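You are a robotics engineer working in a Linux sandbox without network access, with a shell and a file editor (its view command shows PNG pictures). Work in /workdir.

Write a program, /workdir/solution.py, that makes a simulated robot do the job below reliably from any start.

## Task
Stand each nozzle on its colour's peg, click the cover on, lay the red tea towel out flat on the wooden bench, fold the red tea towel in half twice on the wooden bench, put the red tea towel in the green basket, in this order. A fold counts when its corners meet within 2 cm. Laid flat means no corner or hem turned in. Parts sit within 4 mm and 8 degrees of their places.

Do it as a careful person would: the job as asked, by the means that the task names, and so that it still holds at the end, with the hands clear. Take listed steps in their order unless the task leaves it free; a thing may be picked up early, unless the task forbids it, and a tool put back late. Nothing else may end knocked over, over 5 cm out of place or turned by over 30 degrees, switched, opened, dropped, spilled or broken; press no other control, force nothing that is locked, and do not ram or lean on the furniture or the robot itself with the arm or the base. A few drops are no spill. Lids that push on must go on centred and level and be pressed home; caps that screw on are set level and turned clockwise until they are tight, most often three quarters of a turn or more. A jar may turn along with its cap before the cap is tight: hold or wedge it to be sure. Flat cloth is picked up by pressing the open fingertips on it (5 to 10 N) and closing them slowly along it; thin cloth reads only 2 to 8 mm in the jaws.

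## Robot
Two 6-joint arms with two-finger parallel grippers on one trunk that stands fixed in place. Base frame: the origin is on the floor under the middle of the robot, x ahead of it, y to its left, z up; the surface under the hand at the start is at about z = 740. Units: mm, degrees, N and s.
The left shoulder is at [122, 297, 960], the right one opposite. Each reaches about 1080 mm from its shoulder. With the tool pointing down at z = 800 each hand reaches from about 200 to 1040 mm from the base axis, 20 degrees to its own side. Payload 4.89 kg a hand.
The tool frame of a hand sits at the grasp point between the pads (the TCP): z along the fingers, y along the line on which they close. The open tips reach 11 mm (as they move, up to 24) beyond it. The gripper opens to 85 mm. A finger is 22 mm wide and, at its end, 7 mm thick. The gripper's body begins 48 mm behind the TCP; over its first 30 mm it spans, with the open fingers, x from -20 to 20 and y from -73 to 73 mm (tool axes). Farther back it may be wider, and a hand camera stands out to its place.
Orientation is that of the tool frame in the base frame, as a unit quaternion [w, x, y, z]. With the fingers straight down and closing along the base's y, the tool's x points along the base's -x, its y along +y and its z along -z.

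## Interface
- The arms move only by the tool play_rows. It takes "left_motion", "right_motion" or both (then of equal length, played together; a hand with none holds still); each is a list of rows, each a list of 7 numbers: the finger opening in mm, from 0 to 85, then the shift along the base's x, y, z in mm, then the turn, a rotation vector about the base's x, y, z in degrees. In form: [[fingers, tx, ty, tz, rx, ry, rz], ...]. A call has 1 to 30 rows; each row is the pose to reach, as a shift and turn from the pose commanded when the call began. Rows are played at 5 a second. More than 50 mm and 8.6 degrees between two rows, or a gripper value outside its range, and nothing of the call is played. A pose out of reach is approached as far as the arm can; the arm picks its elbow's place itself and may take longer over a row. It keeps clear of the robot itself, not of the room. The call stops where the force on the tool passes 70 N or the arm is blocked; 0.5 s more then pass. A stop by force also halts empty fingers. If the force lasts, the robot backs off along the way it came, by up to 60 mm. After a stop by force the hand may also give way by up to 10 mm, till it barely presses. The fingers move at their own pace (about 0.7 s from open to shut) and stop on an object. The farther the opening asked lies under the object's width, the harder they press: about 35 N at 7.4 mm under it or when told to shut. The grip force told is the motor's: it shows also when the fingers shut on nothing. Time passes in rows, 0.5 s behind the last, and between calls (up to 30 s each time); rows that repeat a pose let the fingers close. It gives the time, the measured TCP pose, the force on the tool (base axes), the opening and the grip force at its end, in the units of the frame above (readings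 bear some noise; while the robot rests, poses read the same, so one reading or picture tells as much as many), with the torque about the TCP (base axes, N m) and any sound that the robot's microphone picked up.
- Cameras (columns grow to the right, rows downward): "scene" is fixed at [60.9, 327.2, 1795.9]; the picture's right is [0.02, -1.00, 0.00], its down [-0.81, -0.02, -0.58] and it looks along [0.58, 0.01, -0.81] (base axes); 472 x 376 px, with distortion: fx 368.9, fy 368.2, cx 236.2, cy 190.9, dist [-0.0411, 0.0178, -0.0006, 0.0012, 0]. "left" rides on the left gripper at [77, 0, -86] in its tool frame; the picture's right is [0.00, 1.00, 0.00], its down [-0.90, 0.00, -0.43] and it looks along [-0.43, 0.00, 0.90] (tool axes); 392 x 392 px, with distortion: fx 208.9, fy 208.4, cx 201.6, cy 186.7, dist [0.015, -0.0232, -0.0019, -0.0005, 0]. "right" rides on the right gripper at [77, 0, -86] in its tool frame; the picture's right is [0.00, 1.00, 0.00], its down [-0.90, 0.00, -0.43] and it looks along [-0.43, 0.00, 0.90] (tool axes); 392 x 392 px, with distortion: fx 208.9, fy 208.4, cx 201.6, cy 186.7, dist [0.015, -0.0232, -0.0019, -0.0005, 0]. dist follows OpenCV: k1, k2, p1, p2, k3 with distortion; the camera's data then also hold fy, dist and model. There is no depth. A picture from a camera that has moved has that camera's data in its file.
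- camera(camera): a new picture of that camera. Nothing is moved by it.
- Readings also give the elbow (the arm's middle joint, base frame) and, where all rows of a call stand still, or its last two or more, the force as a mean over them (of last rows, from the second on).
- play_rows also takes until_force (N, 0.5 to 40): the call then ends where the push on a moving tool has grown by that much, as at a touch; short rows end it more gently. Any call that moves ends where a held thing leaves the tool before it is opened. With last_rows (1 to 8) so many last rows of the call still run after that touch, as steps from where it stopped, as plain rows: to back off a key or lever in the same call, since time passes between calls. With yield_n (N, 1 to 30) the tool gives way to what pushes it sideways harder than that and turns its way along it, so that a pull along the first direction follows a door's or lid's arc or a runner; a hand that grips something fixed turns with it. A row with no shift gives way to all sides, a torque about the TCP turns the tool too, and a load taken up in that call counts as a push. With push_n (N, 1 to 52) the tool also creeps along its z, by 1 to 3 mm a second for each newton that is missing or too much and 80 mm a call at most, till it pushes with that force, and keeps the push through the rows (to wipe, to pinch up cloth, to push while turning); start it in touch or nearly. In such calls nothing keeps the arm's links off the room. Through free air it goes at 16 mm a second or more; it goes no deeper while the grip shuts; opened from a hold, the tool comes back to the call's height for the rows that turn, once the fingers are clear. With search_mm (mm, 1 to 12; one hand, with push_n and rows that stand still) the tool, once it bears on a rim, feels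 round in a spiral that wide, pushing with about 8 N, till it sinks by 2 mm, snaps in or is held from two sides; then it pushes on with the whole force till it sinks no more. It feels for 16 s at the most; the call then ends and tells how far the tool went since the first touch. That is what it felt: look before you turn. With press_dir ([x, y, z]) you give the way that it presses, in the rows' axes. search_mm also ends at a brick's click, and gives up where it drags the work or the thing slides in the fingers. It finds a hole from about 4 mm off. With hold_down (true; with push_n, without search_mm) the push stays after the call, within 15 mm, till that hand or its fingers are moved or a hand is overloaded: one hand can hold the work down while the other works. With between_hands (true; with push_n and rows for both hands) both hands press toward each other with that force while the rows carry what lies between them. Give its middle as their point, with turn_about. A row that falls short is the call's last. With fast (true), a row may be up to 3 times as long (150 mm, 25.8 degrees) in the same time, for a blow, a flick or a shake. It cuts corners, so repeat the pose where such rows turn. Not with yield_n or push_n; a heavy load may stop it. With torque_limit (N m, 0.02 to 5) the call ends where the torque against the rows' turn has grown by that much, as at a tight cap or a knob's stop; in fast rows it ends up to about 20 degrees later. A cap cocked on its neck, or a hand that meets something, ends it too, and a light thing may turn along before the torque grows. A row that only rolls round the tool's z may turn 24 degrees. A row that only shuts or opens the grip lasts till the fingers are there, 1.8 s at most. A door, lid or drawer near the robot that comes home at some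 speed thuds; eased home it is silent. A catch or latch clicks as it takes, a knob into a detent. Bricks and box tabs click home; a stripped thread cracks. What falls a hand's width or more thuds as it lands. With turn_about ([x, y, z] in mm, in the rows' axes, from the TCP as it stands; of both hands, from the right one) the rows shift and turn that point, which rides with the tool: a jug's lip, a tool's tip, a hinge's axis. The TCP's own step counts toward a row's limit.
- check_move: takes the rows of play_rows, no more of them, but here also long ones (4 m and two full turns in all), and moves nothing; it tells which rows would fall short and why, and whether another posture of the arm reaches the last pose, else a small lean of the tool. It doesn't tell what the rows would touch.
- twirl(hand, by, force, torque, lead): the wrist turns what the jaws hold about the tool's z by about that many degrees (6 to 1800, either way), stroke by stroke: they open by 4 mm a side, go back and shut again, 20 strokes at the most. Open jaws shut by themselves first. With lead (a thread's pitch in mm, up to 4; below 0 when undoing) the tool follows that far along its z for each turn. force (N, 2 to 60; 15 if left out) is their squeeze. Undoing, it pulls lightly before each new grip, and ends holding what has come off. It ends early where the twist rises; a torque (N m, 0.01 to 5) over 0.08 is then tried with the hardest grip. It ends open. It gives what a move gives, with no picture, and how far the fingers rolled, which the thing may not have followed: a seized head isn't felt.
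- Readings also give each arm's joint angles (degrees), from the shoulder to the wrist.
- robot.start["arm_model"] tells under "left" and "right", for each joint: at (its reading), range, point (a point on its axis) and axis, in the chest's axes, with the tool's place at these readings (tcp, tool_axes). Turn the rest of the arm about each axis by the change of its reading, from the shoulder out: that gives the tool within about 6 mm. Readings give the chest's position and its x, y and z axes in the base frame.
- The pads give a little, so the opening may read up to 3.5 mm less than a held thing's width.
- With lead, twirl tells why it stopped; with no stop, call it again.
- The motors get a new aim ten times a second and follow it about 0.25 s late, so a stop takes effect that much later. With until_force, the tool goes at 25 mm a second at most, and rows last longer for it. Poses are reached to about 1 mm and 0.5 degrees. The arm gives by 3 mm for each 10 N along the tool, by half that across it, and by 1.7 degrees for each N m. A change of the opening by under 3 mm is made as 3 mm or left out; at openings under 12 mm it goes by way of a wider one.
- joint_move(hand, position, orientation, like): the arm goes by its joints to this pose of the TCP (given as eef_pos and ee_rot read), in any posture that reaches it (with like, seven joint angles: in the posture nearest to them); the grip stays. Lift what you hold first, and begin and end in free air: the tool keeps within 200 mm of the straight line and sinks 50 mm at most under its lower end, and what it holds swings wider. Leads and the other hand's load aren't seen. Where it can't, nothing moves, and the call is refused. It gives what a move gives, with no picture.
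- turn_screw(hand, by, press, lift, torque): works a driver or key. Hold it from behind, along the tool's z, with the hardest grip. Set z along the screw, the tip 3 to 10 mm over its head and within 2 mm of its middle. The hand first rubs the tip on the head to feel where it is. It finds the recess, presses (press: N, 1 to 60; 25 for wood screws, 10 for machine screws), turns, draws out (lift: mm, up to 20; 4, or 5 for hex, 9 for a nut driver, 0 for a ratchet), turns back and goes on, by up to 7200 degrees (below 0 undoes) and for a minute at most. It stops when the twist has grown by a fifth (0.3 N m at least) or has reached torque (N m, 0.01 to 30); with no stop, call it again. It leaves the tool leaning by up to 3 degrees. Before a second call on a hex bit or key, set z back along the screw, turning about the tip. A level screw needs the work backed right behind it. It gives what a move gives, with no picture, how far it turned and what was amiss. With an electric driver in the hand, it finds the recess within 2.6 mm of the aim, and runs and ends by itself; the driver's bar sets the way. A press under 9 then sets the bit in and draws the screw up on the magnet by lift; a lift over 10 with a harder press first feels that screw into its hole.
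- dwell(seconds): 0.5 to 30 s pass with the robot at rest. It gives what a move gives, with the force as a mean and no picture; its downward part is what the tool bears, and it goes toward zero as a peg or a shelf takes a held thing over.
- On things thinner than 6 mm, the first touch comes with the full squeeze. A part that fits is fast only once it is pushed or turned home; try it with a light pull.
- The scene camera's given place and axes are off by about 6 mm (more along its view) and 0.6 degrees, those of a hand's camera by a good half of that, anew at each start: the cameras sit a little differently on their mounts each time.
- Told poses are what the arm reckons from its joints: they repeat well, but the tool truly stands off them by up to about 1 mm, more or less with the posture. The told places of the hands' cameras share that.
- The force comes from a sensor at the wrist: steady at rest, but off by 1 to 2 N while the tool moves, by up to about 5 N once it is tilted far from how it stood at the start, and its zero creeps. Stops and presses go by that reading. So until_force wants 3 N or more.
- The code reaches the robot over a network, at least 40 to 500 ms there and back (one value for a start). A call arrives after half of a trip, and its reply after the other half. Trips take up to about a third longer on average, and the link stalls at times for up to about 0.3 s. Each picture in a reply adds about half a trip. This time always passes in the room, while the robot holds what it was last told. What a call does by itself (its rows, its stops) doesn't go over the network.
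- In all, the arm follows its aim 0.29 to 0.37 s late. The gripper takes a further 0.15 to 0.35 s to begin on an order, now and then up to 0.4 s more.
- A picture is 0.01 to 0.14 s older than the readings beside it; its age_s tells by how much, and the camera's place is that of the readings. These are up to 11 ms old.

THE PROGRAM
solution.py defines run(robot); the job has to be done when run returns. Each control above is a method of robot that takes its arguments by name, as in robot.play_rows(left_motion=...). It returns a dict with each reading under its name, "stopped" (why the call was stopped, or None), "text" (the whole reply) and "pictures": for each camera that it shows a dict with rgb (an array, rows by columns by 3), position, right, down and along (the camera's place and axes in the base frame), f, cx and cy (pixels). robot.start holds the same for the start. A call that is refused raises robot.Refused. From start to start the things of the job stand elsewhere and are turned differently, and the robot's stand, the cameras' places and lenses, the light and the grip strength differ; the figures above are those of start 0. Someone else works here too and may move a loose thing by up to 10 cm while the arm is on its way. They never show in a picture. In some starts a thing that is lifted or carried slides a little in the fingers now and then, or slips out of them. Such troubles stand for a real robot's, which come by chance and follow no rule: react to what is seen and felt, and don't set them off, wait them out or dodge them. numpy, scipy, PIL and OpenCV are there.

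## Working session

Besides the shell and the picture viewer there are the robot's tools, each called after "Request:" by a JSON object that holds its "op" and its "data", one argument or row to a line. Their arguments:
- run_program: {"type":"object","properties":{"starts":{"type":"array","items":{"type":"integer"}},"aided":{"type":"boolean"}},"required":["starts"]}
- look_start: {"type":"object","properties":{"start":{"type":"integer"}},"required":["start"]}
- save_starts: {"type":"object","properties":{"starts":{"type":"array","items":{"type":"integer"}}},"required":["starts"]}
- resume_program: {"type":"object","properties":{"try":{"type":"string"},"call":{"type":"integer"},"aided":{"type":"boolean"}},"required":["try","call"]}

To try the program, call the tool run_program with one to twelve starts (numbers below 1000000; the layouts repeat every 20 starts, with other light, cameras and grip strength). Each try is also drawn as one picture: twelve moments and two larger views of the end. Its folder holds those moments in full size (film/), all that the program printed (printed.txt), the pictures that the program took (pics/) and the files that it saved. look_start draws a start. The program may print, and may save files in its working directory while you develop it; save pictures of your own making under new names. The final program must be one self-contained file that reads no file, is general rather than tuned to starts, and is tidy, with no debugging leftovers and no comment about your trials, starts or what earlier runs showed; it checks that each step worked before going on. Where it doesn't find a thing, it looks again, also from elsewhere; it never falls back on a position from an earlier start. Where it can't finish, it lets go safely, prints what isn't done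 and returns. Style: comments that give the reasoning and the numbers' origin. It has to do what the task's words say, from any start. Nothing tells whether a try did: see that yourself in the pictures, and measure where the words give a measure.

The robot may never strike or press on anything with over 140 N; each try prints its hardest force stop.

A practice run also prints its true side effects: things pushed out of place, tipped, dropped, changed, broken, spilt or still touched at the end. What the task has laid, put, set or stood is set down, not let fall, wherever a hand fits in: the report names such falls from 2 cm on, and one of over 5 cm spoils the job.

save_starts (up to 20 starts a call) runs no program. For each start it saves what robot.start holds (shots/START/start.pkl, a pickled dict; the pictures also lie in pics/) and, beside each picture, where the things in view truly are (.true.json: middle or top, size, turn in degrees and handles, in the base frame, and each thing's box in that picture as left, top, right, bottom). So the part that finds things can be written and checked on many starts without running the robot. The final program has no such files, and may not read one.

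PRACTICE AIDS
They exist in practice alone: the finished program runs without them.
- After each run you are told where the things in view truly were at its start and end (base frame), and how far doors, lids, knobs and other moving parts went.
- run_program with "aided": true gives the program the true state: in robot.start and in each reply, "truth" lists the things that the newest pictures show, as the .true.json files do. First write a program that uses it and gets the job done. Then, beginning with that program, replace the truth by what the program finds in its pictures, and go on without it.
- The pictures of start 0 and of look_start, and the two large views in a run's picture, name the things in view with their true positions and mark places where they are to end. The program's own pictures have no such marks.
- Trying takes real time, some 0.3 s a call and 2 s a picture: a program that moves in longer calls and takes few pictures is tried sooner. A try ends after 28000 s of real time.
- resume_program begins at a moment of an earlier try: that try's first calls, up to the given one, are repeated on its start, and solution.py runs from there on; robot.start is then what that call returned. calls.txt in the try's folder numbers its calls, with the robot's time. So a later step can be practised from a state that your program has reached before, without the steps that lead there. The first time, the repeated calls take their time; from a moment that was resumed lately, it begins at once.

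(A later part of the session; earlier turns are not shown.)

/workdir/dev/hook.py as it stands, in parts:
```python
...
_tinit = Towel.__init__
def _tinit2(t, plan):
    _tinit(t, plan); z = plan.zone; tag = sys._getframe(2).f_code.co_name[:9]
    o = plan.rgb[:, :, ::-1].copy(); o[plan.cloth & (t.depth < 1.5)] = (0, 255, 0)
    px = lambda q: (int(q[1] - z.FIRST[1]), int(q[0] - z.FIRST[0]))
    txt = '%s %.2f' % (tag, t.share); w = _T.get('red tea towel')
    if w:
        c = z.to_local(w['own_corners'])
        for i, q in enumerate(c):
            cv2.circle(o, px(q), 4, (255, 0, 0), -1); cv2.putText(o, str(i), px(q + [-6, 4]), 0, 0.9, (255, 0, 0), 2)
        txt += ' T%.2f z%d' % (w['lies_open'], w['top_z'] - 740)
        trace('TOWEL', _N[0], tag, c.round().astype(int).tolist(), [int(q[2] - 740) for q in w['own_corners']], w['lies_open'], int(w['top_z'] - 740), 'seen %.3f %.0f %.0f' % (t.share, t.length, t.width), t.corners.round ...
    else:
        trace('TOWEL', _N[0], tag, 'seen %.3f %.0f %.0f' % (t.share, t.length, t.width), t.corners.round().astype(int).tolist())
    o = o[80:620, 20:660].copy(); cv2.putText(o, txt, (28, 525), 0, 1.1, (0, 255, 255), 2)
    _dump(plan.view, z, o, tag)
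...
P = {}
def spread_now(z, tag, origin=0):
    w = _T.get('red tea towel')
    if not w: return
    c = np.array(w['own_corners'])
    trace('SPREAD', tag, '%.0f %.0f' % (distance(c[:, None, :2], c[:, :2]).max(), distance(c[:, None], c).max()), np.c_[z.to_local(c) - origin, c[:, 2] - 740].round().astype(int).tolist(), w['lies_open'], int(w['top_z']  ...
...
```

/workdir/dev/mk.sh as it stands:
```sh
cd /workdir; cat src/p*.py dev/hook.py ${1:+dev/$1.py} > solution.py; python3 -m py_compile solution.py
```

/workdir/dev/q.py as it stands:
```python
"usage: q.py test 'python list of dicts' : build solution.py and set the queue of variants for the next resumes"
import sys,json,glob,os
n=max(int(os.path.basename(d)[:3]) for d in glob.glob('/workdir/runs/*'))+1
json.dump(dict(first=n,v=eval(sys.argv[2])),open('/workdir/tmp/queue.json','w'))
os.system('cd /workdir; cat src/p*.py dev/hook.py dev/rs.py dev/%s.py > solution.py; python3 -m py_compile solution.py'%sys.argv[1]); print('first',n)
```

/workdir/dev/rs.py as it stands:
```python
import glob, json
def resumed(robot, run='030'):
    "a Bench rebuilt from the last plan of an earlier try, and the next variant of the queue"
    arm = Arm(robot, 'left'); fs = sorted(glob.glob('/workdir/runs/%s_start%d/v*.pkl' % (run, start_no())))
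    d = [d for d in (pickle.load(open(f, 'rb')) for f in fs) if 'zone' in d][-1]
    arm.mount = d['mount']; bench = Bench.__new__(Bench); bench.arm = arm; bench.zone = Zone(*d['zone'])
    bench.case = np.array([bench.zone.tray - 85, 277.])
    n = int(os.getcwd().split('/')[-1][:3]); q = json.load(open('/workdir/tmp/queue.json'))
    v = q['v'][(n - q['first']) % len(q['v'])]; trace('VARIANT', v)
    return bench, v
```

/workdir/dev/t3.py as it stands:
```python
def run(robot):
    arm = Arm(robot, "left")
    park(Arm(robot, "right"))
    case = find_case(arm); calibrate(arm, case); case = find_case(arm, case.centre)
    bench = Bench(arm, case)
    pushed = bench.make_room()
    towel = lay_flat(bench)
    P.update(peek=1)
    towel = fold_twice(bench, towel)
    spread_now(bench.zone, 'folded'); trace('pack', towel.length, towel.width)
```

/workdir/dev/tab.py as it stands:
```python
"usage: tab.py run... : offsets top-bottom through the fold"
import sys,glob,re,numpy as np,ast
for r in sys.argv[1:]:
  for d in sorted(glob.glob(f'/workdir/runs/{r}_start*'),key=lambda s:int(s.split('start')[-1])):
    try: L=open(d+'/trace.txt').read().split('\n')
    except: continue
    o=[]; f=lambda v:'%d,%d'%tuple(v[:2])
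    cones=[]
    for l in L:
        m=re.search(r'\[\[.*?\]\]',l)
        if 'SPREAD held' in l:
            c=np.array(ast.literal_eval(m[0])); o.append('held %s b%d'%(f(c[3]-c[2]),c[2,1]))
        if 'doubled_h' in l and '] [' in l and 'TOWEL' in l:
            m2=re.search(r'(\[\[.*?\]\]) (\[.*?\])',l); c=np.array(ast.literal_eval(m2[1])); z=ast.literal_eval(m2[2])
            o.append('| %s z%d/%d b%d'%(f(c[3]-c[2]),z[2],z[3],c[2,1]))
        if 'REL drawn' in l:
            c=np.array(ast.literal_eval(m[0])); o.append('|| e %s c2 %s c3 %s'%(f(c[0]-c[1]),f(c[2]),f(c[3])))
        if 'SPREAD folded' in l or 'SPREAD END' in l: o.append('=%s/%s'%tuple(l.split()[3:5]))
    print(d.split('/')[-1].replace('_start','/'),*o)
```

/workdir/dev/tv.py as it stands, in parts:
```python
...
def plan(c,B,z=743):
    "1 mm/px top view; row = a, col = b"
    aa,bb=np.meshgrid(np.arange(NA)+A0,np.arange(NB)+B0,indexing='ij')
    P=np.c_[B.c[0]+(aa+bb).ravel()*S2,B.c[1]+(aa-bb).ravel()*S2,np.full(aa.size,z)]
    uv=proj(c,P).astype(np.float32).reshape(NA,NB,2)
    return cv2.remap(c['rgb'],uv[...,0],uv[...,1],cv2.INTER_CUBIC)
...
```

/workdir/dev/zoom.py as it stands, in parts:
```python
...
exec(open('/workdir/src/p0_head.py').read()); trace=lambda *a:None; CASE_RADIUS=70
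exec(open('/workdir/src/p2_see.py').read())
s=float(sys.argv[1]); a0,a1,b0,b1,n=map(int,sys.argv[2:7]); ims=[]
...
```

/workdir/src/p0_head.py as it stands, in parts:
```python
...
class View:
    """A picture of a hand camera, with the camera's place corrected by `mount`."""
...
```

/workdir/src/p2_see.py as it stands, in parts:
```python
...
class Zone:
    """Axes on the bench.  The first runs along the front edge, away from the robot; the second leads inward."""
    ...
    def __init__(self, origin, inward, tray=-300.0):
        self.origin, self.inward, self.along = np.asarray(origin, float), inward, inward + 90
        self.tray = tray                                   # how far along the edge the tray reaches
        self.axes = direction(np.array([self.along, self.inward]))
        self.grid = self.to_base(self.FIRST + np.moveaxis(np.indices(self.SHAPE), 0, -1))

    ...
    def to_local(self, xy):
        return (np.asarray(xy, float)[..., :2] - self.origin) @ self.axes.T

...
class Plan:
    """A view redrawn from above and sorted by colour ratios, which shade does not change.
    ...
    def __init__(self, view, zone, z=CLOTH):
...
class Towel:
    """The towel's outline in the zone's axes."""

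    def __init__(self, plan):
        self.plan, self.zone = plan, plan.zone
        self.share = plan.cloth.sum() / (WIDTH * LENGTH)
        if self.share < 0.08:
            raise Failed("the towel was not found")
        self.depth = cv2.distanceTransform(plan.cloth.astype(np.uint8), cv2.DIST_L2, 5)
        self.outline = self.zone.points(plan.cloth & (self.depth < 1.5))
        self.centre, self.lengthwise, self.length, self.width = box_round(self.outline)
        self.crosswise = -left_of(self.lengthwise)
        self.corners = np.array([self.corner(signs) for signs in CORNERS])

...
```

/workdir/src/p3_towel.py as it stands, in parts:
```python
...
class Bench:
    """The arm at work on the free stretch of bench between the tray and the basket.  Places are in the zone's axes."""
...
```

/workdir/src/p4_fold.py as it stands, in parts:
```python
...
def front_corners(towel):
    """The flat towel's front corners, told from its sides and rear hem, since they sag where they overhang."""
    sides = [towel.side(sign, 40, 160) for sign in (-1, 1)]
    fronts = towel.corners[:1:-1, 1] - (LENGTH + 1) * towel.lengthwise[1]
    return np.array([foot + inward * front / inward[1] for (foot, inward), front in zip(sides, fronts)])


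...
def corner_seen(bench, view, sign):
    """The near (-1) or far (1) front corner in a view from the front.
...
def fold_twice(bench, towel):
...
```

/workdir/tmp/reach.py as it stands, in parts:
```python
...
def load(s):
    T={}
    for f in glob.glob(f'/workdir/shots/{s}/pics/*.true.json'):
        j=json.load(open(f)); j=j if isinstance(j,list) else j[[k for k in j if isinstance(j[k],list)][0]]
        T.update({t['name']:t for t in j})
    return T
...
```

Request:
{"op": "run_program", "data": {
  "starts": [0,2,3,9,11,13,16,19],
  "aided": true
}}

```text
start 0: the program crashed; ended at 194 s after 86 calls; force stops 0; side effects: none; picture: runs/073_start0/film.png
truly, at the start (base frame, mm): red piping nozzle middle [477.0, 197.0, 766.0], turned -135.0 degrees; orange piping nozzle middle [368.0, 222.0, 766.0], turned -135.0 degrees; yellow piping nozzle middle [544.0, 130.0, 766.0], turned -135.0 degrees; green piping nozzle middle [410.0, 264.0, 766.0], turned -135.0 degrees; blue piping nozzle middle [502.0, 88.0, 766.0], turned -135.0 degrees; purple piping nozzle middle [435.0, 155.0, 766.0], turned -135.0 degrees; case cover middle [504.0, 334.0, 784.0], turned -135.0 degrees; red tea towel middle [741.0, 460.0, 759.0], its own corners [[838.0, 461.0, 741.0], [822.0, 387.0, 741.0], [622.0, 502.0, 741.0], [749.0, 606.0, 741.0]], 26% lying open; wooden bench top [890.0, 327.0, 740.0], turned -135.0 degrees; towel basket top [979.0, 673.0, 744.0], turned -162.0 degrees; nozzle leaflet middle [830.0, -63.0, 873.0], turned -139.0 degrees; nozzle tray middle [511.0, 231.0, 746.0], turned -135.0 degrees; nozzle case middle [614.0, 224.0, 765.0], turned -135.0 degrees
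truly, at the end (base frame, mm): red piping nozzle middle [477.0, 197.0, 766.0], turned -135.0 degrees; orange piping nozzle middle [368.0, 222.0, 766.0], turned -135.0 degrees; yellow piping nozzle middle [544.0, 130.0, 766.0], turned -135.0 degrees; green piping nozzle middle [410.0, 264.0, 766.0], turned -135.0 degrees; blue piping nozzle middle [502.0, 88.0, 766.0], turned -135.0 degrees; purple piping nozzle middle [435.0, 155.0, 766.0], turned -135.0 degrees; case cover middle [504.0, 334.0, 784.0], turned -135.0 degrees; red tea towel middle [755.0, 464.0, 741.0], its own corners [[1018.0, 427.0, 741.0], [822.0, 218.0, 741.0], [494.0, 498.0, 741.0], [695.0, 714.0, 737.0]], 99% lying open; wooden bench top [890.0, 327.0, 740.0], turned -135.0 degrees; towel basket top [987.0, 680.0, 744.0], turned -162.0 degrees; green basket middle [987.0, 680.0, 760.0], turned -162.0 degrees
Traceback (most recent call last):
  File "solution.py", line 1461, in run
    towel = fold_twice(bench, towel)
  File "solution.py", line 1328, in fold_twice
    if not turn_corner_over(bench, front):
           ~~~~~~~~~~~~~~~~^^^^^^^^^^^^^^
  File "solution.py", line 1234, in turn_corner_over
    far = corner_seen(bench, view, 1)
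  File "solution.py", line 1219, in corner_seen
    outline = Towel(Plan(view, bench.zone)).outline
              ~~~~~^^^^^^^^^^^^^^^^^^^^^^^^
  File "solution.py", line 1398, in _tinit2
    _tinit(t, plan); z = plan.zone; tag = sys._getframe(2).f_code.co_name[:9]
    ~~~~~~^^^^^^^^^
  File "solution.py", line 749, in __init__
    raise Failed("the towel was not found")
<run_path>.Failed: the towel was not found

start 2: the program crashed; ended at 222 s after 98 calls; force stops 0; side effects: none; picture: runs/073_start2/film.png
truly, at the start (base frame, mm): red piping nozzle middle [477.0, 339.0, 766.0], turned -135.0 degrees; orange piping nozzle middle [368.0, 363.0, 766.0], turned -135.0 degrees; yellow piping nozzle middle [544.0, 272.0, 766.0], turned -135.0 degrees; green piping nozzle middle [410.0, 406.0, 766.0], turned -135.0 degrees; blue piping nozzle middle [502.0, 229.0, 766.0], turned -135.0 degrees; purple piping nozzle middle [435.0, 296.0, 766.0], turned -135.0 degrees; case cover middle [504.0, 476.0, 784.0], turned -135.0 degrees; red tea towel middle [741.0, 601.0, 759.0], its own corners [[838.0, 602.0, 741.0], [822.0, 529.0, 741.0], [622.0, 643.0, 741.0], [749.0, 747.0, 741.0]], 26% lying open; wooden bench top [890.0, 468.0, 740.0], turned -135.0 degrees; towel basket top [915.0, 792.0, 744.0], turned -145.0 degrees; nozzle tray middle [511.0, 373.0, 746.0], turned -135.0 degrees; nozzle case middle [614.0, 366.0, 765.0], turned -135.0 degrees; nozzle leaflet middle [868.0, 74.0, 873.0], turned -138.0 degrees
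truly, at the end (base frame, mm): red piping nozzle middle [477.0, 339.0, 766.0], turned -135.0 degrees; orange piping nozzle middle [368.0, 363.0, 766.0], turned -135.0 degrees; yellow piping nozzle middle [544.0, 272.0, 766.0], turned -135.0 degrees; green piping nozzle middle [410.0, 406.0, 766.0], turned -135.0 degrees; blue piping nozzle middle [502.0, 229.0, 766.0], turned -135.0 degrees; purple piping nozzle middle [435.0, 296.0, 766.0], turned -135.0 degrees; case cover middle [504.0, 476.0, 784.0], turned -135.0 degrees; red tea towel middle [756.0, 605.0, 741.0], its own corners [[1018.0, 568.0, 741.0], [822.0, 358.0, 741.0], [495.0, 640.0, 743.0], [694.0, 854.0, 734.0]], 99% lying open; wooden bench top [890.0, 468.0, 740.0], turned -135.0 degrees; towel basket top [950.0, 826.0, 744.0], turned -146.0 degrees; green basket middle [950.0, 826.0, 760.0], turned -146.0 degrees
Traceback (most recent call last):
  File "solution.py", line 1461, in run
    towel = fold_twice(bench, towel)
  File "solution.py", line 1328, in fold_twice
    if not turn_corner_over(bench, front):
           ~~~~~~~~~~~~~~~~^^^^^^^^^^^^^^
  File "solution.py", line 1234, in turn_corner_over
    far = corner_seen(bench, view, 1)
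  File "solution.py", line 1219, in corner_seen
    outline = Towel(Plan(view, bench.zone)).outline
              ~~~~~^^^^^^^^^^^^^^^^^^^^^^^^
  File "solution.py", line 1398, in _tinit2
    _tinit(t, plan); z = plan.zone; tag = sys._getframe(2).f_code.co_name[:9]
    ~~~~~~^^^^^^^^^
  File "solution.py", line 749, in __init__
    raise Failed("the towel was not found")
<run_path>.Failed: the towel was not found

start 3: the program crashed; ended at 208 s after 91 calls; force stops 0; side effects: none; picture: runs/073_start3/film.png
truly, at the start (base frame, mm): red piping nozzle middle [477.0, 197.0, 766.0], turned -135.0 degrees; orange piping nozzle middle [368.0, 222.0, 766.0], turned -135.0 degrees; yellow piping nozzle middle [544.0, 130.0, 766.0], turned -135.0 degrees; green piping nozzle middle [410.0, 264.0, 766.0], turned -135.0 degrees; blue piping nozzle middle [502.0, 88.0, 766.0], turned -135.0 degrees; purple piping nozzle middle [435.0, 155.0, 766.0], turned -135.0 degrees; case cover middle [504.0, 334.0, 784.0], turned -135.0 degrees; red tea towel middle [741.0, 460.0, 759.0], its own corners [[838.0, 461.0, 741.0], [822.0, 387.0, 741.0], [622.0, 502.0, 741.0], [749.0, 606.0, 741.0]], 26% lying open; wooden bench top [890.0, 327.0, 740.0], turned -135.0 degrees; towel basket top [1032.0, 706.0, 744.0], turned -139.0 degrees; nozzle leaflet middle [855.0, -64.0, 873.0], turned -138.0 degrees; nozzle case middle [614.0, 224.0, 765.0], turned -135.0 degrees; nozzle tray middle [511.0, 231.0, 746.0], turned -135.0 degrees
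truly, at the end (base frame, mm): red piping nozzle middle [477.0, 197.0, 766.0], turned -135.0 degrees; orange piping nozzle middle [368.0, 222.0, 766.0], turned -135.0 degrees; yellow piping nozzle middle [544.0, 130.0, 766.0], turned -135.0 degrees; green piping nozzle middle [410.0, 264.0, 766.0], turned -135.0 degrees; blue piping nozzle middle [502.0, 88.0, 766.0], turned -135.0 degrees; purple piping nozzle middle [435.0, 155.0, 766.0], turned -135.0 degrees; case cover middle [504.0, 334.0, 784.0], turned -135.0 degrees; red tea towel middle [754.0, 464.0, 741.0], its own corners [[1013.0, 420.0, 743.0], [816.0, 210.0, 741.0], [497.0, 505.0, 740.0], [698.0, 718.0, 738.0]], 100% lying open; wooden bench top [890.0, 327.0, 740.0], turned -135.0 degrees; towel basket top [1032.0, 706.0, 744.0], turned -139.0 degrees; green basket middle [1032.0, 706.0, 760.0], turned -139.0 degrees
Traceback (most recent call last):
  File "solution.py", line 1461, in run
    towel = fold_twice(bench, towel)
  File "solution.py", line 1328, in fold_twice
    if not turn_corner_over(bench, front):
           ~~~~~~~~~~~~~~~~^^^^^^^^^^^^^^
  File "solution.py", line 1234, in turn_corner_over
    far = corner_seen(bench, view, 1)
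  File "solution.py", line 1219, in corner_seen
    outline = Towel(Plan(view, bench.zone)).outline
              ~~~~~^^^^^^^^^^^^^^^^^^^^^^^^
  File "solution.py", line 1398, in _tinit2
    _tinit(t, plan); z = plan.zone; tag = sys._getframe(2).f_code.co_name[:9]
    ~~~~~~^^^^^^^^^
  File "solution.py", line 749, in __init__
    raise Failed("the towel was not found")
<run_path>.Failed: the towel was not found

start 9: the program crashed; ended at 166 s after 81 calls; force stops 0; side effects: none; picture: runs/073_start9/film.png
truly, at the start (base frame, mm): red piping nozzle middle [477.0, 197.0, 766.0], turned -135.0 degrees; orange piping nozzle middle [368.0, 222.0, 766.0], turned -135.0 degrees; yellow piping nozzle middle [544.0, 130.0, 766.0], turned -135.0 degrees; green piping nozzle middle [410.0, 264.0, 766.0], turned -135.0 degrees; blue piping nozzle middle [502.0, 88.0, 766.0], turned -135.0 degrees; purple piping nozzle middle [435.0, 155.0, 766.0], turned -135.0 degrees; case cover middle [504.0, 334.0, 784.0], turned -135.0 degrees; red tea towel middle [741.0, 460.0, 759.0], its own corners [[838.0, 461.0, 741.0], [822.0, 387.0, 741.0], [622.0, 502.0, 741.0], [749.0, 606.0, 741.0]], 26% lying open; wooden bench top [890.0, 327.0, 740.0], turned -135.0 degrees; towel basket top [987.0, 697.0, 744.0], turned -111.0 degrees; nozzle leaflet middle [840.0, -81.0, 873.0], turned -138.0 degrees; nozzle case middle [614.0, 224.0, 765.0], turned -135.0 degrees; nozzle tray middle [511.0, 231.0, 746.0], turned -135.0 degrees
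truly, at the end (base frame, mm): red piping nozzle middle [477.0, 197.0, 766.0], turned -135.0 degrees; orange piping nozzle middle [368.0, 222.0, 766.0], turned -135.0 degrees; yellow piping nozzle middle [544.0, 130.0, 766.0], turned -135.0 degrees; green piping nozzle middle [410.0, 264.0, 766.0], turned -135.0 degrees; blue piping nozzle middle [502.0, 88.0, 766.0], turned -135.0 degrees; purple piping nozzle middle [435.0, 155.0, 766.0], turned -135.0 degrees; case cover middle [504.0, 334.0, 784.0], turned -135.0 degrees; red tea towel middle [777.0, 486.0, 741.0], its own corners [[1039.0, 450.0, 741.0], [843.0, 241.0, 741.0], [517.0, 521.0, 741.0], [716.0, 735.0, 739.0]], 98% lying open; wooden bench top [890.0, 327.0, 740.0], turned -135.0 degrees; towel basket top [987.0, 697.0, 744.0], turned -111.0 degrees; green basket middle [987.0, 697.0, 760.0], turned -111.0 degrees
Traceback (most recent call last):
  File "solution.py", line 1461, in run
    towel = fold_twice(bench, towel)
  File "solution.py", line 1328, in fold_twice
    if not turn_corner_over(bench, front):
           ~~~~~~~~~~~~~~~~^^^^^^^^^^^^^^
  File "solution.py", line 1234, in turn_corner_over
    far = corner_seen(bench, view, 1)
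  File "solution.py", line 1219, in corner_seen
    outline = Towel(Plan(view, bench.zone)).outline
              ~~~~~^^^^^^^^^^^^^^^^^^^^^^^^
  File "solution.py", line 1398, in _tinit2
    _tinit(t, plan); z = plan.zone; tag = sys._getframe(2).f_code.co_name[:9]
    ~~~~~~^^^^^^^^^
  File "solution.py", line 749, in __init__
    raise Failed("the towel was not found")
<run_path>.Failed: the towel was not found

start 11: the program crashed; ended at 157 s after 76 calls; force stops 0; side effects: towel basket was pushed out of place; picture: runs/073_start11/film.png
truly, at the start (base frame, mm): red piping nozzle middle [583.0, 233.0, 766.0], turned -135.0 degrees; orange piping nozzle middle [474.0, 257.0, 766.0], turned -135.0 degrees; yellow piping nozzle middle [651.0, 165.0, 766.0], turned -135.0 degrees; green piping nozzle middle [516.0, 300.0, 766.0], turned -135.0 degrees; blue piping nozzle middle [608.0, 123.0, 766.0], turned -135.0 degrees; purple piping nozzle middle [541.0, 190.0, 766.0], turned -135.0 degrees; case cover middle [610.0, 370.0, 784.0], turned -135.0 degrees; red tea towel middle [846.0, 495.0, 759.0], its own corners [[944.0, 497.0, 741.0], [928.0, 422.0, 741.0], [731.0, 543.0, 741.0], [847.0, 643.0, 741.0]], 26% lying open; wooden bench top [996.0, 362.0, 740.0], turned -135.0 degrees; towel basket top [1039.0, 665.0, 744.0], turned -111.0 degrees; nozzle tray middle [617.0, 267.0, 746.0], turned -135.0 degrees; nozzle case middle [721.0, 260.0, 765.0], turned -135.0 degrees
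truly, at the end (base frame, mm): red piping nozzle middle [583.0, 233.0, 766.0], turned -135.0 degrees; orange piping nozzle middle [474.0, 257.0, 766.0], turned -135.0 degrees; yellow piping nozzle middle [651.0, 165.0, 766.0], turned -135.0 degrees; green piping nozzle middle [516.0, 300.0, 766.0], turned -135.0 degrees; blue piping nozzle middle [608.0, 123.0, 766.0], turned -135.0 degrees; purple piping nozzle middle [541.0, 190.0, 766.0], turned -135.0 degrees; case cover middle [610.0, 370.0, 784.0], turned -135.0 degrees; red tea towel middle [867.0, 508.0, 741.0], its own corners [[1126.0, 469.0, 741.0], [937.0, 258.0, 741.0], [609.0, 541.0, 742.0], [805.0, 757.0, 732.0]], 99% lying open; wooden bench top [996.0, 362.0, 740.0], turned -135.0 degrees; towel basket top [1094.0, 720.0, 744.0], turned -111.0 degrees; green basket middle [1094.0, 720.0, 760.0], turned -111.0 degrees
Traceback (most recent call last):
  File "solution.py", line 1461, in run
    towel = fold_twice(bench, towel)
  File "solution.py", line 1328, in fold_twice
    if not turn_corner_over(bench, front):
           ~~~~~~~~~~~~~~~~^^^^^^^^^^^^^^
  File "solution.py", line 1234, in turn_corner_over
    far = corner_seen(bench, view, 1)
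  File "solution.py", line 1219, in corner_seen
    outline = Towel(Plan(view, bench.zone)).outline
              ~~~~~^^^^^^^^^^^^^^^^^^^^^^^^
  File "solution.py", line 1398, in _tinit2
    _tinit(t, plan); z = plan.zone; tag = sys._getframe(2).f_code.co_name[:9]
    ~~~~~~^^^^^^^^^
  File "solution.py", line 749, in __init__
    raise Failed("the towel was not found")
<run_path>.Failed: the towel was not found

start 13: the program crashed; ended at 193 s after 86 calls; force stops 0; side effects: none; picture: runs/073_start13/film.png
truly, at the start (base frame, mm): red piping nozzle middle [513.0, 303.0, 766.0], turned -135.0 degrees; orange piping nozzle middle [403.0, 328.0, 766.0], turned -135.0 degrees; yellow piping nozzle middle [580.0, 236.0, 766.0], turned -135.0 degrees; green piping nozzle middle [445.0, 371.0, 766.0], turned -135.0 degrees; blue piping nozzle middle [537.0, 194.0, 766.0], turned -135.0 degrees; purple piping nozzle middle [470.0, 261.0, 766.0], turned -135.0 degrees; case cover middle [540.0, 441.0, 784.0], turned -135.0 degrees; red tea towel middle [777.0, 566.0, 759.0], its own corners [[874.0, 567.0, 741.0], [857.0, 493.0, 741.0], [657.0, 608.0, 741.0], [785.0, 712.0, 741.0]], 26% lying open; wooden bench top [925.0, 433.0, 740.0], turned -135.0 degrees; towel basket top [1006.0, 792.0, 744.0], turned -139.0 degrees; nozzle leaflet middle [853.0, 34.0, 873.0], turned -138.0 degrees; nozzle tray middle [547.0, 337.0, 746.0], turned -135.0 degrees; nozzle case middle [650.0, 330.0, 765.0], turned -135.0 degrees
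truly, at the end (base frame, mm): red piping nozzle middle [513.0, 303.0, 766.0], turned -135.0 degrees; orange piping nozzle middle [403.0, 328.0, 766.0], turned -135.0 degrees; yellow piping nozzle middle [580.0, 236.0, 766.0], turned -135.0 degrees; green piping nozzle middle [445.0, 371.0, 766.0], turned -135.0 degrees; blue piping nozzle middle [537.0, 194.0, 766.0], turned -135.0 degrees; purple piping nozzle middle [470.0, 261.0, 766.0], turned -135.0 degrees; case cover middle [540.0, 441.0, 784.0], turned -135.0 degrees; red tea towel middle [807.0, 590.0, 741.0], its own corners [[1069.0, 554.0, 743.0], [875.0, 345.0, 741.0], [547.0, 623.0, 748.0], [746.0, 835.0, 731.0]], 98% lying open; wooden bench top [925.0, 433.0, 740.0], turned -135.0 degrees; towel basket top [1006.0, 792.0, 744.0], turned -139.0 degrees; green basket middle [1006.0, 792.0, 760.0], turned -139.0 degrees
Traceback (most recent call last):
  File "solution.py", line 1461, in run
    towel = fold_twice(bench, towel)
  File "solution.py", line 1328, in fold_twice
    if not turn_corner_over(bench, front):
           ~~~~~~~~~~~~~~~~^^^^^^^^^^^^^^
  File "solution.py", line 1234, in turn_corner_over
    far = corner_seen(bench, view, 1)
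  File "solution.py", line 1219, in corner_seen
    outline = Towel(Plan(view, bench.zone)).outline
              ~~~~~^^^^^^^^^^^^^^^^^^^^^^^^
  File "solution.py", line 1398, in _tinit2
    _tinit(t, plan); z = plan.zone; tag = sys._getframe(2).f_code.co_name[:9]
    ~~~~~~^^^^^^^^^
  File "solution.py", line 749, in __init__
    raise Failed("the towel was not found")
<run_path>.Failed: the towel was not found

start 16: the program crashed; ended at 155 s after 76 calls; force stops 0; side effects: none; picture: runs/073_start16/film.png
truly, at the start (base frame, mm): red piping nozzle middle [548.0, 268.0, 766.0], turned -135.0 degrees; orange piping nozzle middle [438.0, 293.0, 766.0], turned -135.0 degrees; yellow piping nozzle middle [615.0, 201.0, 766.0], turned -135.0 degrees; green piping nozzle middle [481.0, 335.0, 766.0], turned -135.0 degrees; blue piping nozzle middle [573.0, 158.0, 766.0], turned -135.0 degrees; purple piping nozzle middle [506.0, 226.0, 766.0], turned -135.0 degrees; case cover middle [575.0, 405.0, 784.0], turned -135.0 degrees; red tea towel middle [812.0, 530.0, 759.0], its own corners [[909.0, 532.0, 741.0], [893.0, 458.0, 741.0], [693.0, 573.0, 741.0], [820.0, 677.0, 741.0]], 26% lying open; wooden bench top [960.0, 397.0, 740.0], turned -135.0 degrees; towel basket top [1008.0, 721.0, 744.0], turned -119.0 degrees; nozzle leaflet middle [919.0, 23.0, 873.0], turned -136.0 degrees; nozzle tray middle [582.0, 302.0, 746.0], turned -135.0 degrees
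truly, at the end (base frame, mm): red piping nozzle middle [548.0, 268.0, 766.0], turned -135.0 degrees; orange piping nozzle middle [438.0, 293.0, 766.0], turned -135.0 degrees; yellow piping nozzle middle [615.0, 201.0, 766.0], turned -135.0 degrees; green piping nozzle middle [481.0, 335.0, 766.0], turned -135.0 degrees; blue piping nozzle middle [573.0, 158.0, 766.0], turned -135.0 degrees; purple piping nozzle middle [506.0, 226.0, 766.0], turned -135.0 degrees; case cover middle [575.0, 405.0, 784.0], turned -135.0 degrees; red tea towel middle [824.0, 536.0, 741.0], its own corners [[1084.0, 495.0, 741.0], [891.0, 285.0, 741.0], [566.0, 571.0, 743.0], [766.0, 785.0, 731.0]], 99% lying open; wooden bench top [960.0, 397.0, 740.0], turned -135.0 degrees; towel basket top [1038.0, 750.0, 744.0], turned -119.0 degrees; green basket middle [1038.0, 750.0, 760.0], turned -119.0 degrees
Traceback (most recent call last):
  File "solution.py", line 1461, in run
    towel = fold_twice(bench, towel)
  File "solution.py", line 1328, in fold_twice
    if not turn_corner_over(bench, front):
           ~~~~~~~~~~~~~~~~^^^^^^^^^^^^^^
  File "solution.py", line 1234, in turn_corner_over
    far = corner_seen(bench, view, 1)
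  File "solution.py", line 1219, in corner_seen
    outline = Towel(Plan(view, bench.zone)).outline
              ~~~~~^^^^^^^^^^^^^^^^^^^^^^^^
  File "solution.py", line 1398, in _tinit2
    _tinit(t, plan); z = plan.zone; tag = sys._getframe(2).f_code.co_name[:9]
    ~~~~~~^^^^^^^^^
  File "solution.py", line 749, in __init__
    raise Failed("the towel was not found")
<run_path>.Failed: the towel was not found

start 19: the program crashed; ended at 201 s after 96 calls; force stops 0; side effects: towel basket was pushed out of place; picture: runs/073_start19/film.png
truly, at the start (base frame, mm): red piping nozzle middle [548.0, 127.0, 766.0], turned -135.0 degrees; orange piping nozzle middle [438.0, 151.0, 766.0], turned -135.0 degrees; yellow piping nozzle middle [615.0, 59.0, 766.0], turned -135.0 degrees; green piping nozzle middle [481.0, 194.0, 766.0], turned -135.0 degrees; blue piping nozzle middle [573.0, 17.0, 766.0], turned -135.0 degrees; purple piping nozzle middle [506.0, 84.0, 766.0], turned -135.0 degrees; case cover middle [575.0, 264.0, 784.0], turned -135.0 degrees; red tea towel middle [812.0, 389.0, 759.0], its own corners [[909.0, 390.0, 741.0], [893.0, 317.0, 741.0], [693.0, 431.0, 741.0], [820.0, 535.0, 741.0]], 26% lying open; wooden bench top [960.0, 256.0, 740.0], turned -135.0 degrees; towel basket top [970.0, 573.0, 744.0], turned -129.0 degrees; nozzle leaflet middle [905.0, -156.0, 873.0], turned -140.0 degrees; nozzle tray middle [582.0, 161.0, 746.0], turned -135.0 degrees; nozzle case middle [685.0, 153.0, 765.0], turned -135.0 degrees
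truly, at the end (base frame, mm): red piping nozzle middle [548.0, 127.0, 766.0], turned -135.0 degrees; orange piping nozzle middle [438.0, 151.0, 766.0], turned -135.0 degrees; yellow piping nozzle middle [615.0, 59.0, 766.0], turned -135.0 degrees; green piping nozzle middle [481.0, 194.0, 766.0], turned -135.0 degrees; blue piping nozzle middle [573.0, 17.0, 766.0], turned -135.0 degrees; purple piping nozzle middle [506.0, 84.0, 766.0], turned -135.0 degrees; case cover middle [575.0, 264.0, 784.0], turned -135.0 degrees; red tea towel middle [833.0, 397.0, 741.0], its own corners [[1095.0, 363.0, 741.0], [902.0, 152.0, 741.0], [573.0, 428.0, 749.0], [767.0, 646.0, 739.0]], 99% lying open; wooden bench top [960.0, 256.0, 740.0], turned -135.0 degrees; towel basket top [1012.0, 613.0, 744.0], turned -130.0 degrees; green basket middle [1012.0, 613.0, 760.0], turned -130.0 degrees
Traceback (most recent call last):
  File "solution.py", line 1461, in run
    towel = fold_twice(bench, towel)
  File "solution.py", line 1328, in fold_twice
    if not turn_corner_over(bench, front):
           ~~~~~~~~~~~~~~~~^^^^^^^^^^^^^^
  File "solution.py", line 1234, in turn_corner_over
    far = corner_seen(bench, view, 1)
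  File "solution.py", line 1219, in corner_seen
    outline = Towel(Plan(view, bench.zone)).outline
              ~~~~~^^^^^^^^^^^^^^^^^^^^^^^^
  File "solution.py", line 1398, in _tinit2
    _tinit(t, plan); z = plan.zone; tag = sys._getframe(2).f_code.co_name[:9]
    ~~~~~~^^^^^^^^^
  File "solution.py", line 749, in __init__
    raise Failed("the towel was not found")
<run_path>.Failed: the towel was not found
```

```bash
cd /workdir; python3 dev/tab.py 073; for s in 0 2 3 9 11 13 16 19; do echo "= $s"; grep -E "far|hover|turned|cone|hem skew|REL held|SHORT|SPREAD f" runs/073_start$s/trace.txt | grep -v TOWEL | sed -e 's/^\[[0-9]*\] //' -e 's/, /,/g' | cut -c1-110; done
```

```text
073/0
073/2
073/3
073/9
073/11
073/13
073/16
073/19
= 0
= 2
= 3
= 9
= 11
= 13
= 16
= 19
```

```bash
cd /workdir && ls runs/073_start0/pics | tail -3; cp runs/073_start0/pics/$(ls runs/073_start0/pics | grep png | tail -1) tmp/a.png; for s in 0 2 3 9 11 13 16 19; do echo -n "$s: "; tail -3 runs/073_start$s/calls.txt | tr '\n' ';'; grep front runs/073_start$s/trace.txt | wc -l; done
```

```text
109_left.png
112_left.json
112_left.png
0: 84 190.1 s camera;85 193.9 s play_rows;86 194.2 s camera;5
2: 96 217.8 s camera;97 221.3 s play_rows;98 221.6 s camera;5
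3: 89 203.6 s camera;90 207.4 s play_rows;91 207.8 s camera;5
9: 79 162.6 s camera;80 166.1 s play_rows;81 166.1 s camera;7
11: 74 152.2 s camera;75 156.5 s play_rows;76 156.6 s camera;4
13: 84 189.3 s camera;85 192.8 s play_rows;86 192.9 s camera;7
16: 74 151.3 s camera;75 154.7 s play_rows;76 154.9 s camera;4
19: 94 197.3 s camera;95 200.7 s play_rows;96 200.8 s camera;6
```

View /workdir/tmp/a.png

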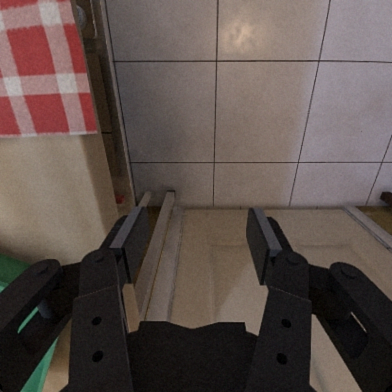

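```bash
cd /workdir && python3 - <<'EOF'
s=open('src/p4_fold.py').read()
s=s.replace('''    outline = Towel(Plan(view, bench.zone)).outline
    outline = outline[outline[:, 1] < 14]''','''    outline = Towel(Plan(view, bench.zone), least=0.02).outline
    outline = outline[outline[:, 1] < 14]''')
open('src/p4_fold.py','w').write(s)
s=open('src/p2_see.py').read()
s=s.replace("    def __init__(self, plan):\n        self.plan, self.zone = plan, plan.zone","    def __init__(self, plan, least=0.08):\n        self.plan, self.zone = plan, plan.zone").replace("if self.share < 0.08:","if self.share < least:")
open('src/p2_see.py','w').write(s)
s=open('dev/hook.py').read()
s=s.replace("def _tinit2(t, plan):\n    _tinit(t, plan);","def _tinit2(t, plan, **k):\n    _tinit(t, plan, **k);")
s+='''
def guarded(f):
    def g(robot):
        try: f(robot)
        except Exception:
            import traceback; trace('CRASH', traceback.format_exc()[-500:].replace('\\n', ' | '))
    return g
'''
open('dev/hook.py','w').write(s)
EOF
sed -i 's/^def run(robot):/@guarded\ndef run(robot):/' dev/t3.py
cat > tmp/t.py <<'EOF'
import sys,pickle,glob,json,types
for f in sorted(glob.glob('/workdir/src/p*.py')): exec(open(f).read())
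trace=lambda *a:None; np.set_printoptions(precision=1,suppress=True)
for s in (0,2,3,9,11,13,16,19):
    d=f'/workdir/runs/073_start{s}'; v=pickle.load(open(sorted(glob.glob(d+'/v*.pkl'))[-1],'rb'))
    f=sorted(glob.glob(d+'/pics/*_left.png'))[-1]; j=json.load(open(f[:-3]+'json')); j['rgb']=cv2.imread(f)[:,:,::-1].copy()
    b=types.SimpleNamespace(zone=Zone(*v['zone'])); c=np.array(v['truth']['red tea towel']['own_corners'])
    L=[l for l in open(d+'/trace.txt') if '] front' in l]
    print(s,corner_seen(b,View(j,v['mount']),1),b.zone.to_local(c[3]),c[3,2]-740,b.zone.to_local(c[2]),c[2,2]-740); print(''.join(L) if s in (9,13,19) else L[-1],end='')
EOF
python3 tmp/t.py
```

```text
0 [135. -17.] [139.1 -15.7] -3.0 [-155.6   -1.7] 1.0
[190] front [-151.7   -5.3  141.9  -14.7]
2 [137. -17.] [141.2 -13. ] -6.0 [-150.8   -2.9] 3.0
[218] front [-151.4   -5.6  142.6  -15.6]
3 [143. -12.] [144.2 -14. ] -2.0 [-148.5   -6.4] 0.0
[203] front [-146.1   -5.6  143.7  -13.8]
9 [166. -11.] [170.1 -12.4] -1.0 [-121.9   -1.8] 1.0
[95] front [-102.3    1.5  177.4   37.9]
[106] front [-113.9   26.4  173.6   17.8]
[118] front [-115.2   -9.1  177.4    3.2]
[129] front [-119.5    6.6  172.8   -4. ]
[140] front [-120.6   -5.9  171.8  -10. ]
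[152] front [-120.8    2.1  167.    -8.2]
[162] front [-121.7   -5.2  170.4  -13.8]
11 [142. -21.] [144.3 -16.4] -8.0 [-147.2   -4.7] 2.0
[152] front [-147.2   -5.6  144.3  -16.6]
13 [161. -17.] [163.8  -9.7] -9.0 [-126.8   -1.1] 8.0
[106] front [-106.2    2.1  178.4   33.1]
[118] front [-118.4   23.2  176.6   20. ]
[130] front [-120.4   30.9  171.6   22.3]
[142] front [-121.9   -6.7  170.2   -5. ]
[154] front [-125.5    3.5  165.9   -4.4]
[166] front [-126.9   11.3  163.6   -1.8]
[177] front [-128.3   -3.2  166.   -13.3]
16 [138.5 -21. ] [141.5 -11.9] -9.0 [-151.3   -2.9] 3.0
[151] front [-150.3   -7.1  142.7  -16.8]
19 [138. -16.] [141.  -14.8] -1.0 [-150.3    2.4] 9.0
[138] front [-141.9    0.9  147.5   12.1]
[150] front [-146.2   13.9  147.2    9.1]
[162] front [-147.6   19.5  144.6   11.3]
[174] front [-147.5   -6.9  142.4  -11.9]
[186] front [-149.1    0.1  139.   -10.8]
[197] front [-151.    -2.7  138.8  -15.3]
```

```bash
cd /workdir && sed -i "s/def resumed(robot, run='030'):/def resumed(robot, run=None):\n    run = run or json.load(open('\/workdir\/tmp\/queue.json'))['v'][0]['run']/" dev/rs.py && cat > dev/g8.py <<'EOF'
far_corner_out = lambda bench, towel: front_corners(towel)
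Bench.draw_in = lambda self, towel, middle: towel
@guarded
def run(robot):
    bench, v = resumed(robot); P.update(v, peek=1)
    towel = fold_twice(bench, bench.towel()); spread_now(bench.zone, 'folded'); trace('pack', towel.length, towel.width)
EOF
cat > dev/v2.sh <<'EOF'
cd /workdir; for r in "$@"; do for d in runs/${r}_start*; do echo "= $d"; grep -hE "VARIANT|far|hover|turned|cone|hem skew|REL (held|down)|SHORT|SPREAD f|CRASH" $d/trace.txt | grep -v TOWEL | sed -e 's/^\[[0-9]*\] //' -e 's/, /,/g' -e 's/REL \([a-z]*\) \[\[[^]]*\],\[[^]]*\],/\1 /' -e 's/  */ /g' | cut -c1-${W:-100} | tr '\n' ';'; echo; done; done; python3 dev/tab.py "$@"
EOF
python3 dev/q.py g8 "[dict(run='073')]"
```

```text
first 74
```

Request:
{"op": "resume_program", "data": {
  "try": "073_start2",
  "call": 96,
  "aided": true
}}

```text
start 2: the program ran to its end; ended at 316 s after 40 calls; force stops 0; side effects: none; picture: runs/074_start2/film.png
truly, at the start (base frame, mm): red piping nozzle middle [477.0, 339.0, 766.0], turned -135.0 degrees; orange piping nozzle middle [368.0, 363.0, 766.0], turned -135.0 degrees; yellow piping nozzle middle [544.0, 272.0, 766.0], turned -135.0 degrees; green piping nozzle middle [410.0, 406.0, 766.0], turned -135.0 degrees; blue piping nozzle middle [502.0, 229.0, 766.0], turned -135.0 degrees; purple piping nozzle middle [435.0, 296.0, 766.0], turned -135.0 degrees; case cover middle [504.0, 476.0, 784.0], turned -135.0 degrees; red tea towel middle [741.0, 601.0, 759.0], its own corners [[838.0, 602.0, 741.0], [822.0, 529.0, 741.0], [622.0, 643.0, 741.0], [749.0, 747.0, 741.0]], 26% lying open; wooden bench top [890.0, 468.0, 740.0], turned -135.0 degrees; towel basket top [915.0, 792.0, 744.0], turned -145.0 degrees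; nozzle tray middle [511.0, 373.0, 746.0], turned -135.0 degrees; nozzle case middle [614.0, 366.0, 765.0], turned -135.0 degrees; nozzle leaflet middle [868.0, 74.0, 873.0], turned -138.0 degrees
truly, at the end (base frame, mm): red piping nozzle middle [477.0, 339.0, 766.0], turned -135.0 degrees; orange piping nozzle middle [368.0, 363.0, 766.0], turned -135.0 degrees; yellow piping nozzle middle [544.0, 272.0, 766.0], turned -135.0 degrees; green piping nozzle middle [410.0, 406.0, 766.0], turned -135.0 degrees; blue piping nozzle middle [502.0, 229.0, 766.0], turned -135.0 degrees; purple piping nozzle middle [435.0, 296.0, 766.0], turned -135.0 degrees; case cover middle [504.0, 476.0, 784.0], turned -135.0 degrees; red tea towel middle [637.0, 622.0, 745.0], its own corners [[512.0, 637.0, 741.0], [519.0, 640.0, 743.0], [515.0, 640.0, 744.0], [512.0, 631.0, 752.0]], 26% lying open; wooden bench top [890.0, 468.0, 740.0], turned -135.0 degrees; towel basket top [950.0, 826.0, 744.0], turned -146.0 degrees; nozzle case middle [614.0, 366.0, 765.0], turned -135.0 degrees
```

Request:
{"op": "resume_program", "data": {
  "try": "073_start11",
  "call": 74,
  "aided": true
}}

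```text
start 11: the program ran to its end; ended at 254 s after 45 calls; force stops 0; side effects: towel basket was pushed out of place; picture: runs/075_start11/film.png
truly, at the start (base frame, mm): red piping nozzle middle [583.0, 233.0, 766.0], turned -135.0 degrees; orange piping nozzle middle [474.0, 257.0, 766.0], turned -135.0 degrees; yellow piping nozzle middle [651.0, 165.0, 766.0], turned -135.0 degrees; green piping nozzle middle [516.0, 300.0, 766.0], turned -135.0 degrees; blue piping nozzle middle [608.0, 123.0, 766.0], turned -135.0 degrees; purple piping nozzle middle [541.0, 190.0, 766.0], turned -135.0 degrees; case cover middle [610.0, 370.0, 784.0], turned -135.0 degrees; red tea towel middle [846.0, 495.0, 759.0], its own corners [[944.0, 497.0, 741.0], [928.0, 422.0, 741.0], [731.0, 543.0, 741.0], [847.0, 643.0, 741.0]], 26% lying open; wooden bench top [996.0, 362.0, 740.0], turned -135.0 degrees; towel basket top [1039.0, 665.0, 744.0], turned -111.0 degrees; nozzle tray middle [617.0, 267.0, 746.0], turned -135.0 degrees; nozzle case middle [721.0, 260.0, 765.0], turned -135.0 degrees
truly, at the end (base frame, mm): red piping nozzle middle [583.0, 233.0, 766.0], turned -135.0 degrees; orange piping nozzle middle [474.0, 257.0, 766.0], turned -135.0 degrees; yellow piping nozzle middle [651.0, 165.0, 766.0], turned -135.0 degrees; green piping nozzle middle [516.0, 300.0, 766.0], turned -135.0 degrees; blue piping nozzle middle [608.0, 123.0, 766.0], turned -135.0 degrees; purple piping nozzle middle [541.0, 190.0, 766.0], turned -135.0 degrees; case cover middle [610.0, 370.0, 784.0], turned -135.0 degrees; red tea towel middle [756.0, 522.0, 745.0], its own corners [[631.0, 536.0, 741.0], [632.0, 541.0, 742.0], [634.0, 537.0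, 745.0], [637.0, 538.0, 754.0]], 26% lying open; wooden bench top [996.0, 362.0, 740.0], turned -135.0 degrees; towel basket top [1094.0, 720.0, 744.0], turned -111.0 degrees; nozzle case middle [721.0, 260.0, 765.0], turned -135.0 degrees
```

```bash
cd /workdir && sh dev/v2.sh 074 075
```

```text
= runs/074_start2
VARIANT {'run': '073'};far [137. -17.] [142.5 -15.9];far [-267,-1,3],[25,-14,-1]];hover [-161. -8.] [-11.3 -4.2];hover [-161.5 -8. ] [-0.5 0. ];turned 8 [17. 10.4] [-161.5 -8. ] True 1.70;cone [-104.5 417.9] [ 9.1 56.6] [-119. -16.3] 5.02;held [-46,-3,-6],[-32,-4,25]];hem skew 6.18 6.18 13.12;down [-48,-2,-3],[-55,2,0]];SPREAD folded 11 15 [[-141,11,1],[-134,14,3],[-137,11,4],[-145,16,12]] 0.26 28;
= runs/075_start11
VARIANT {'run': '073'};far [142. -21.] [144.7 -15.8];far [-269,-3,1],[24,-17,2]];hover [-162.5 -9. ] [-17.6 -5.4];hover [-163. -9.] [-0.5 0. ];turned 8 [17. 12.4] [-163. -9.] True 2.00;cone [-98.7 409.6] [10.3 56.4] [-122.5 -24.2] 4.52;cone [-95.7 413.6] [10.6 56.3] [-123.7 -19.7] 2.89;held [-50,-5,-4],[-47,-5,11]];hem skew 7.69 7.69 16.27;down [-49,-5,-1],[-46,-2,10]];SPREAD folded 6 14 [[-135,14,1],[-131,12,2],[-132,16,5],[-130,17,14]] 0.26 25;
074/2 held 3,6 b-7 | 15,-8 z0/25 b-8 || e -8,-3 c2 -46,12 c3 -53,18 =11/15
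075/11 held -5,0 b-8 | 5,-2 z-2/20 b-13 | 5,-1 z1/18 b-10 || e -5,2 c2 -48,7 c3 -44,14 =6/14
```

```bash
cd /workdir && ls runs | tail -3 && sh dev/mk.sh t3 && tail -12 solution.py
```

```text
073_start9
074_start2
075_start11
    return g
@guarded
def run(robot):
    arm = Arm(robot, "left")
    park(Arm(robot, "right"))
    case = find_case(arm); calibrate(arm, case); case = find_case(arm, case.centre)
    bench = Bench(arm, case)
    pushed = bench.make_room()
    towel = lay_flat(bench)
    P.update(peek=1)
    towel = fold_twice(bench, towel)
    spread_now(bench.zone, 'folded'); trace('pack', towel.length, towel.width)
```

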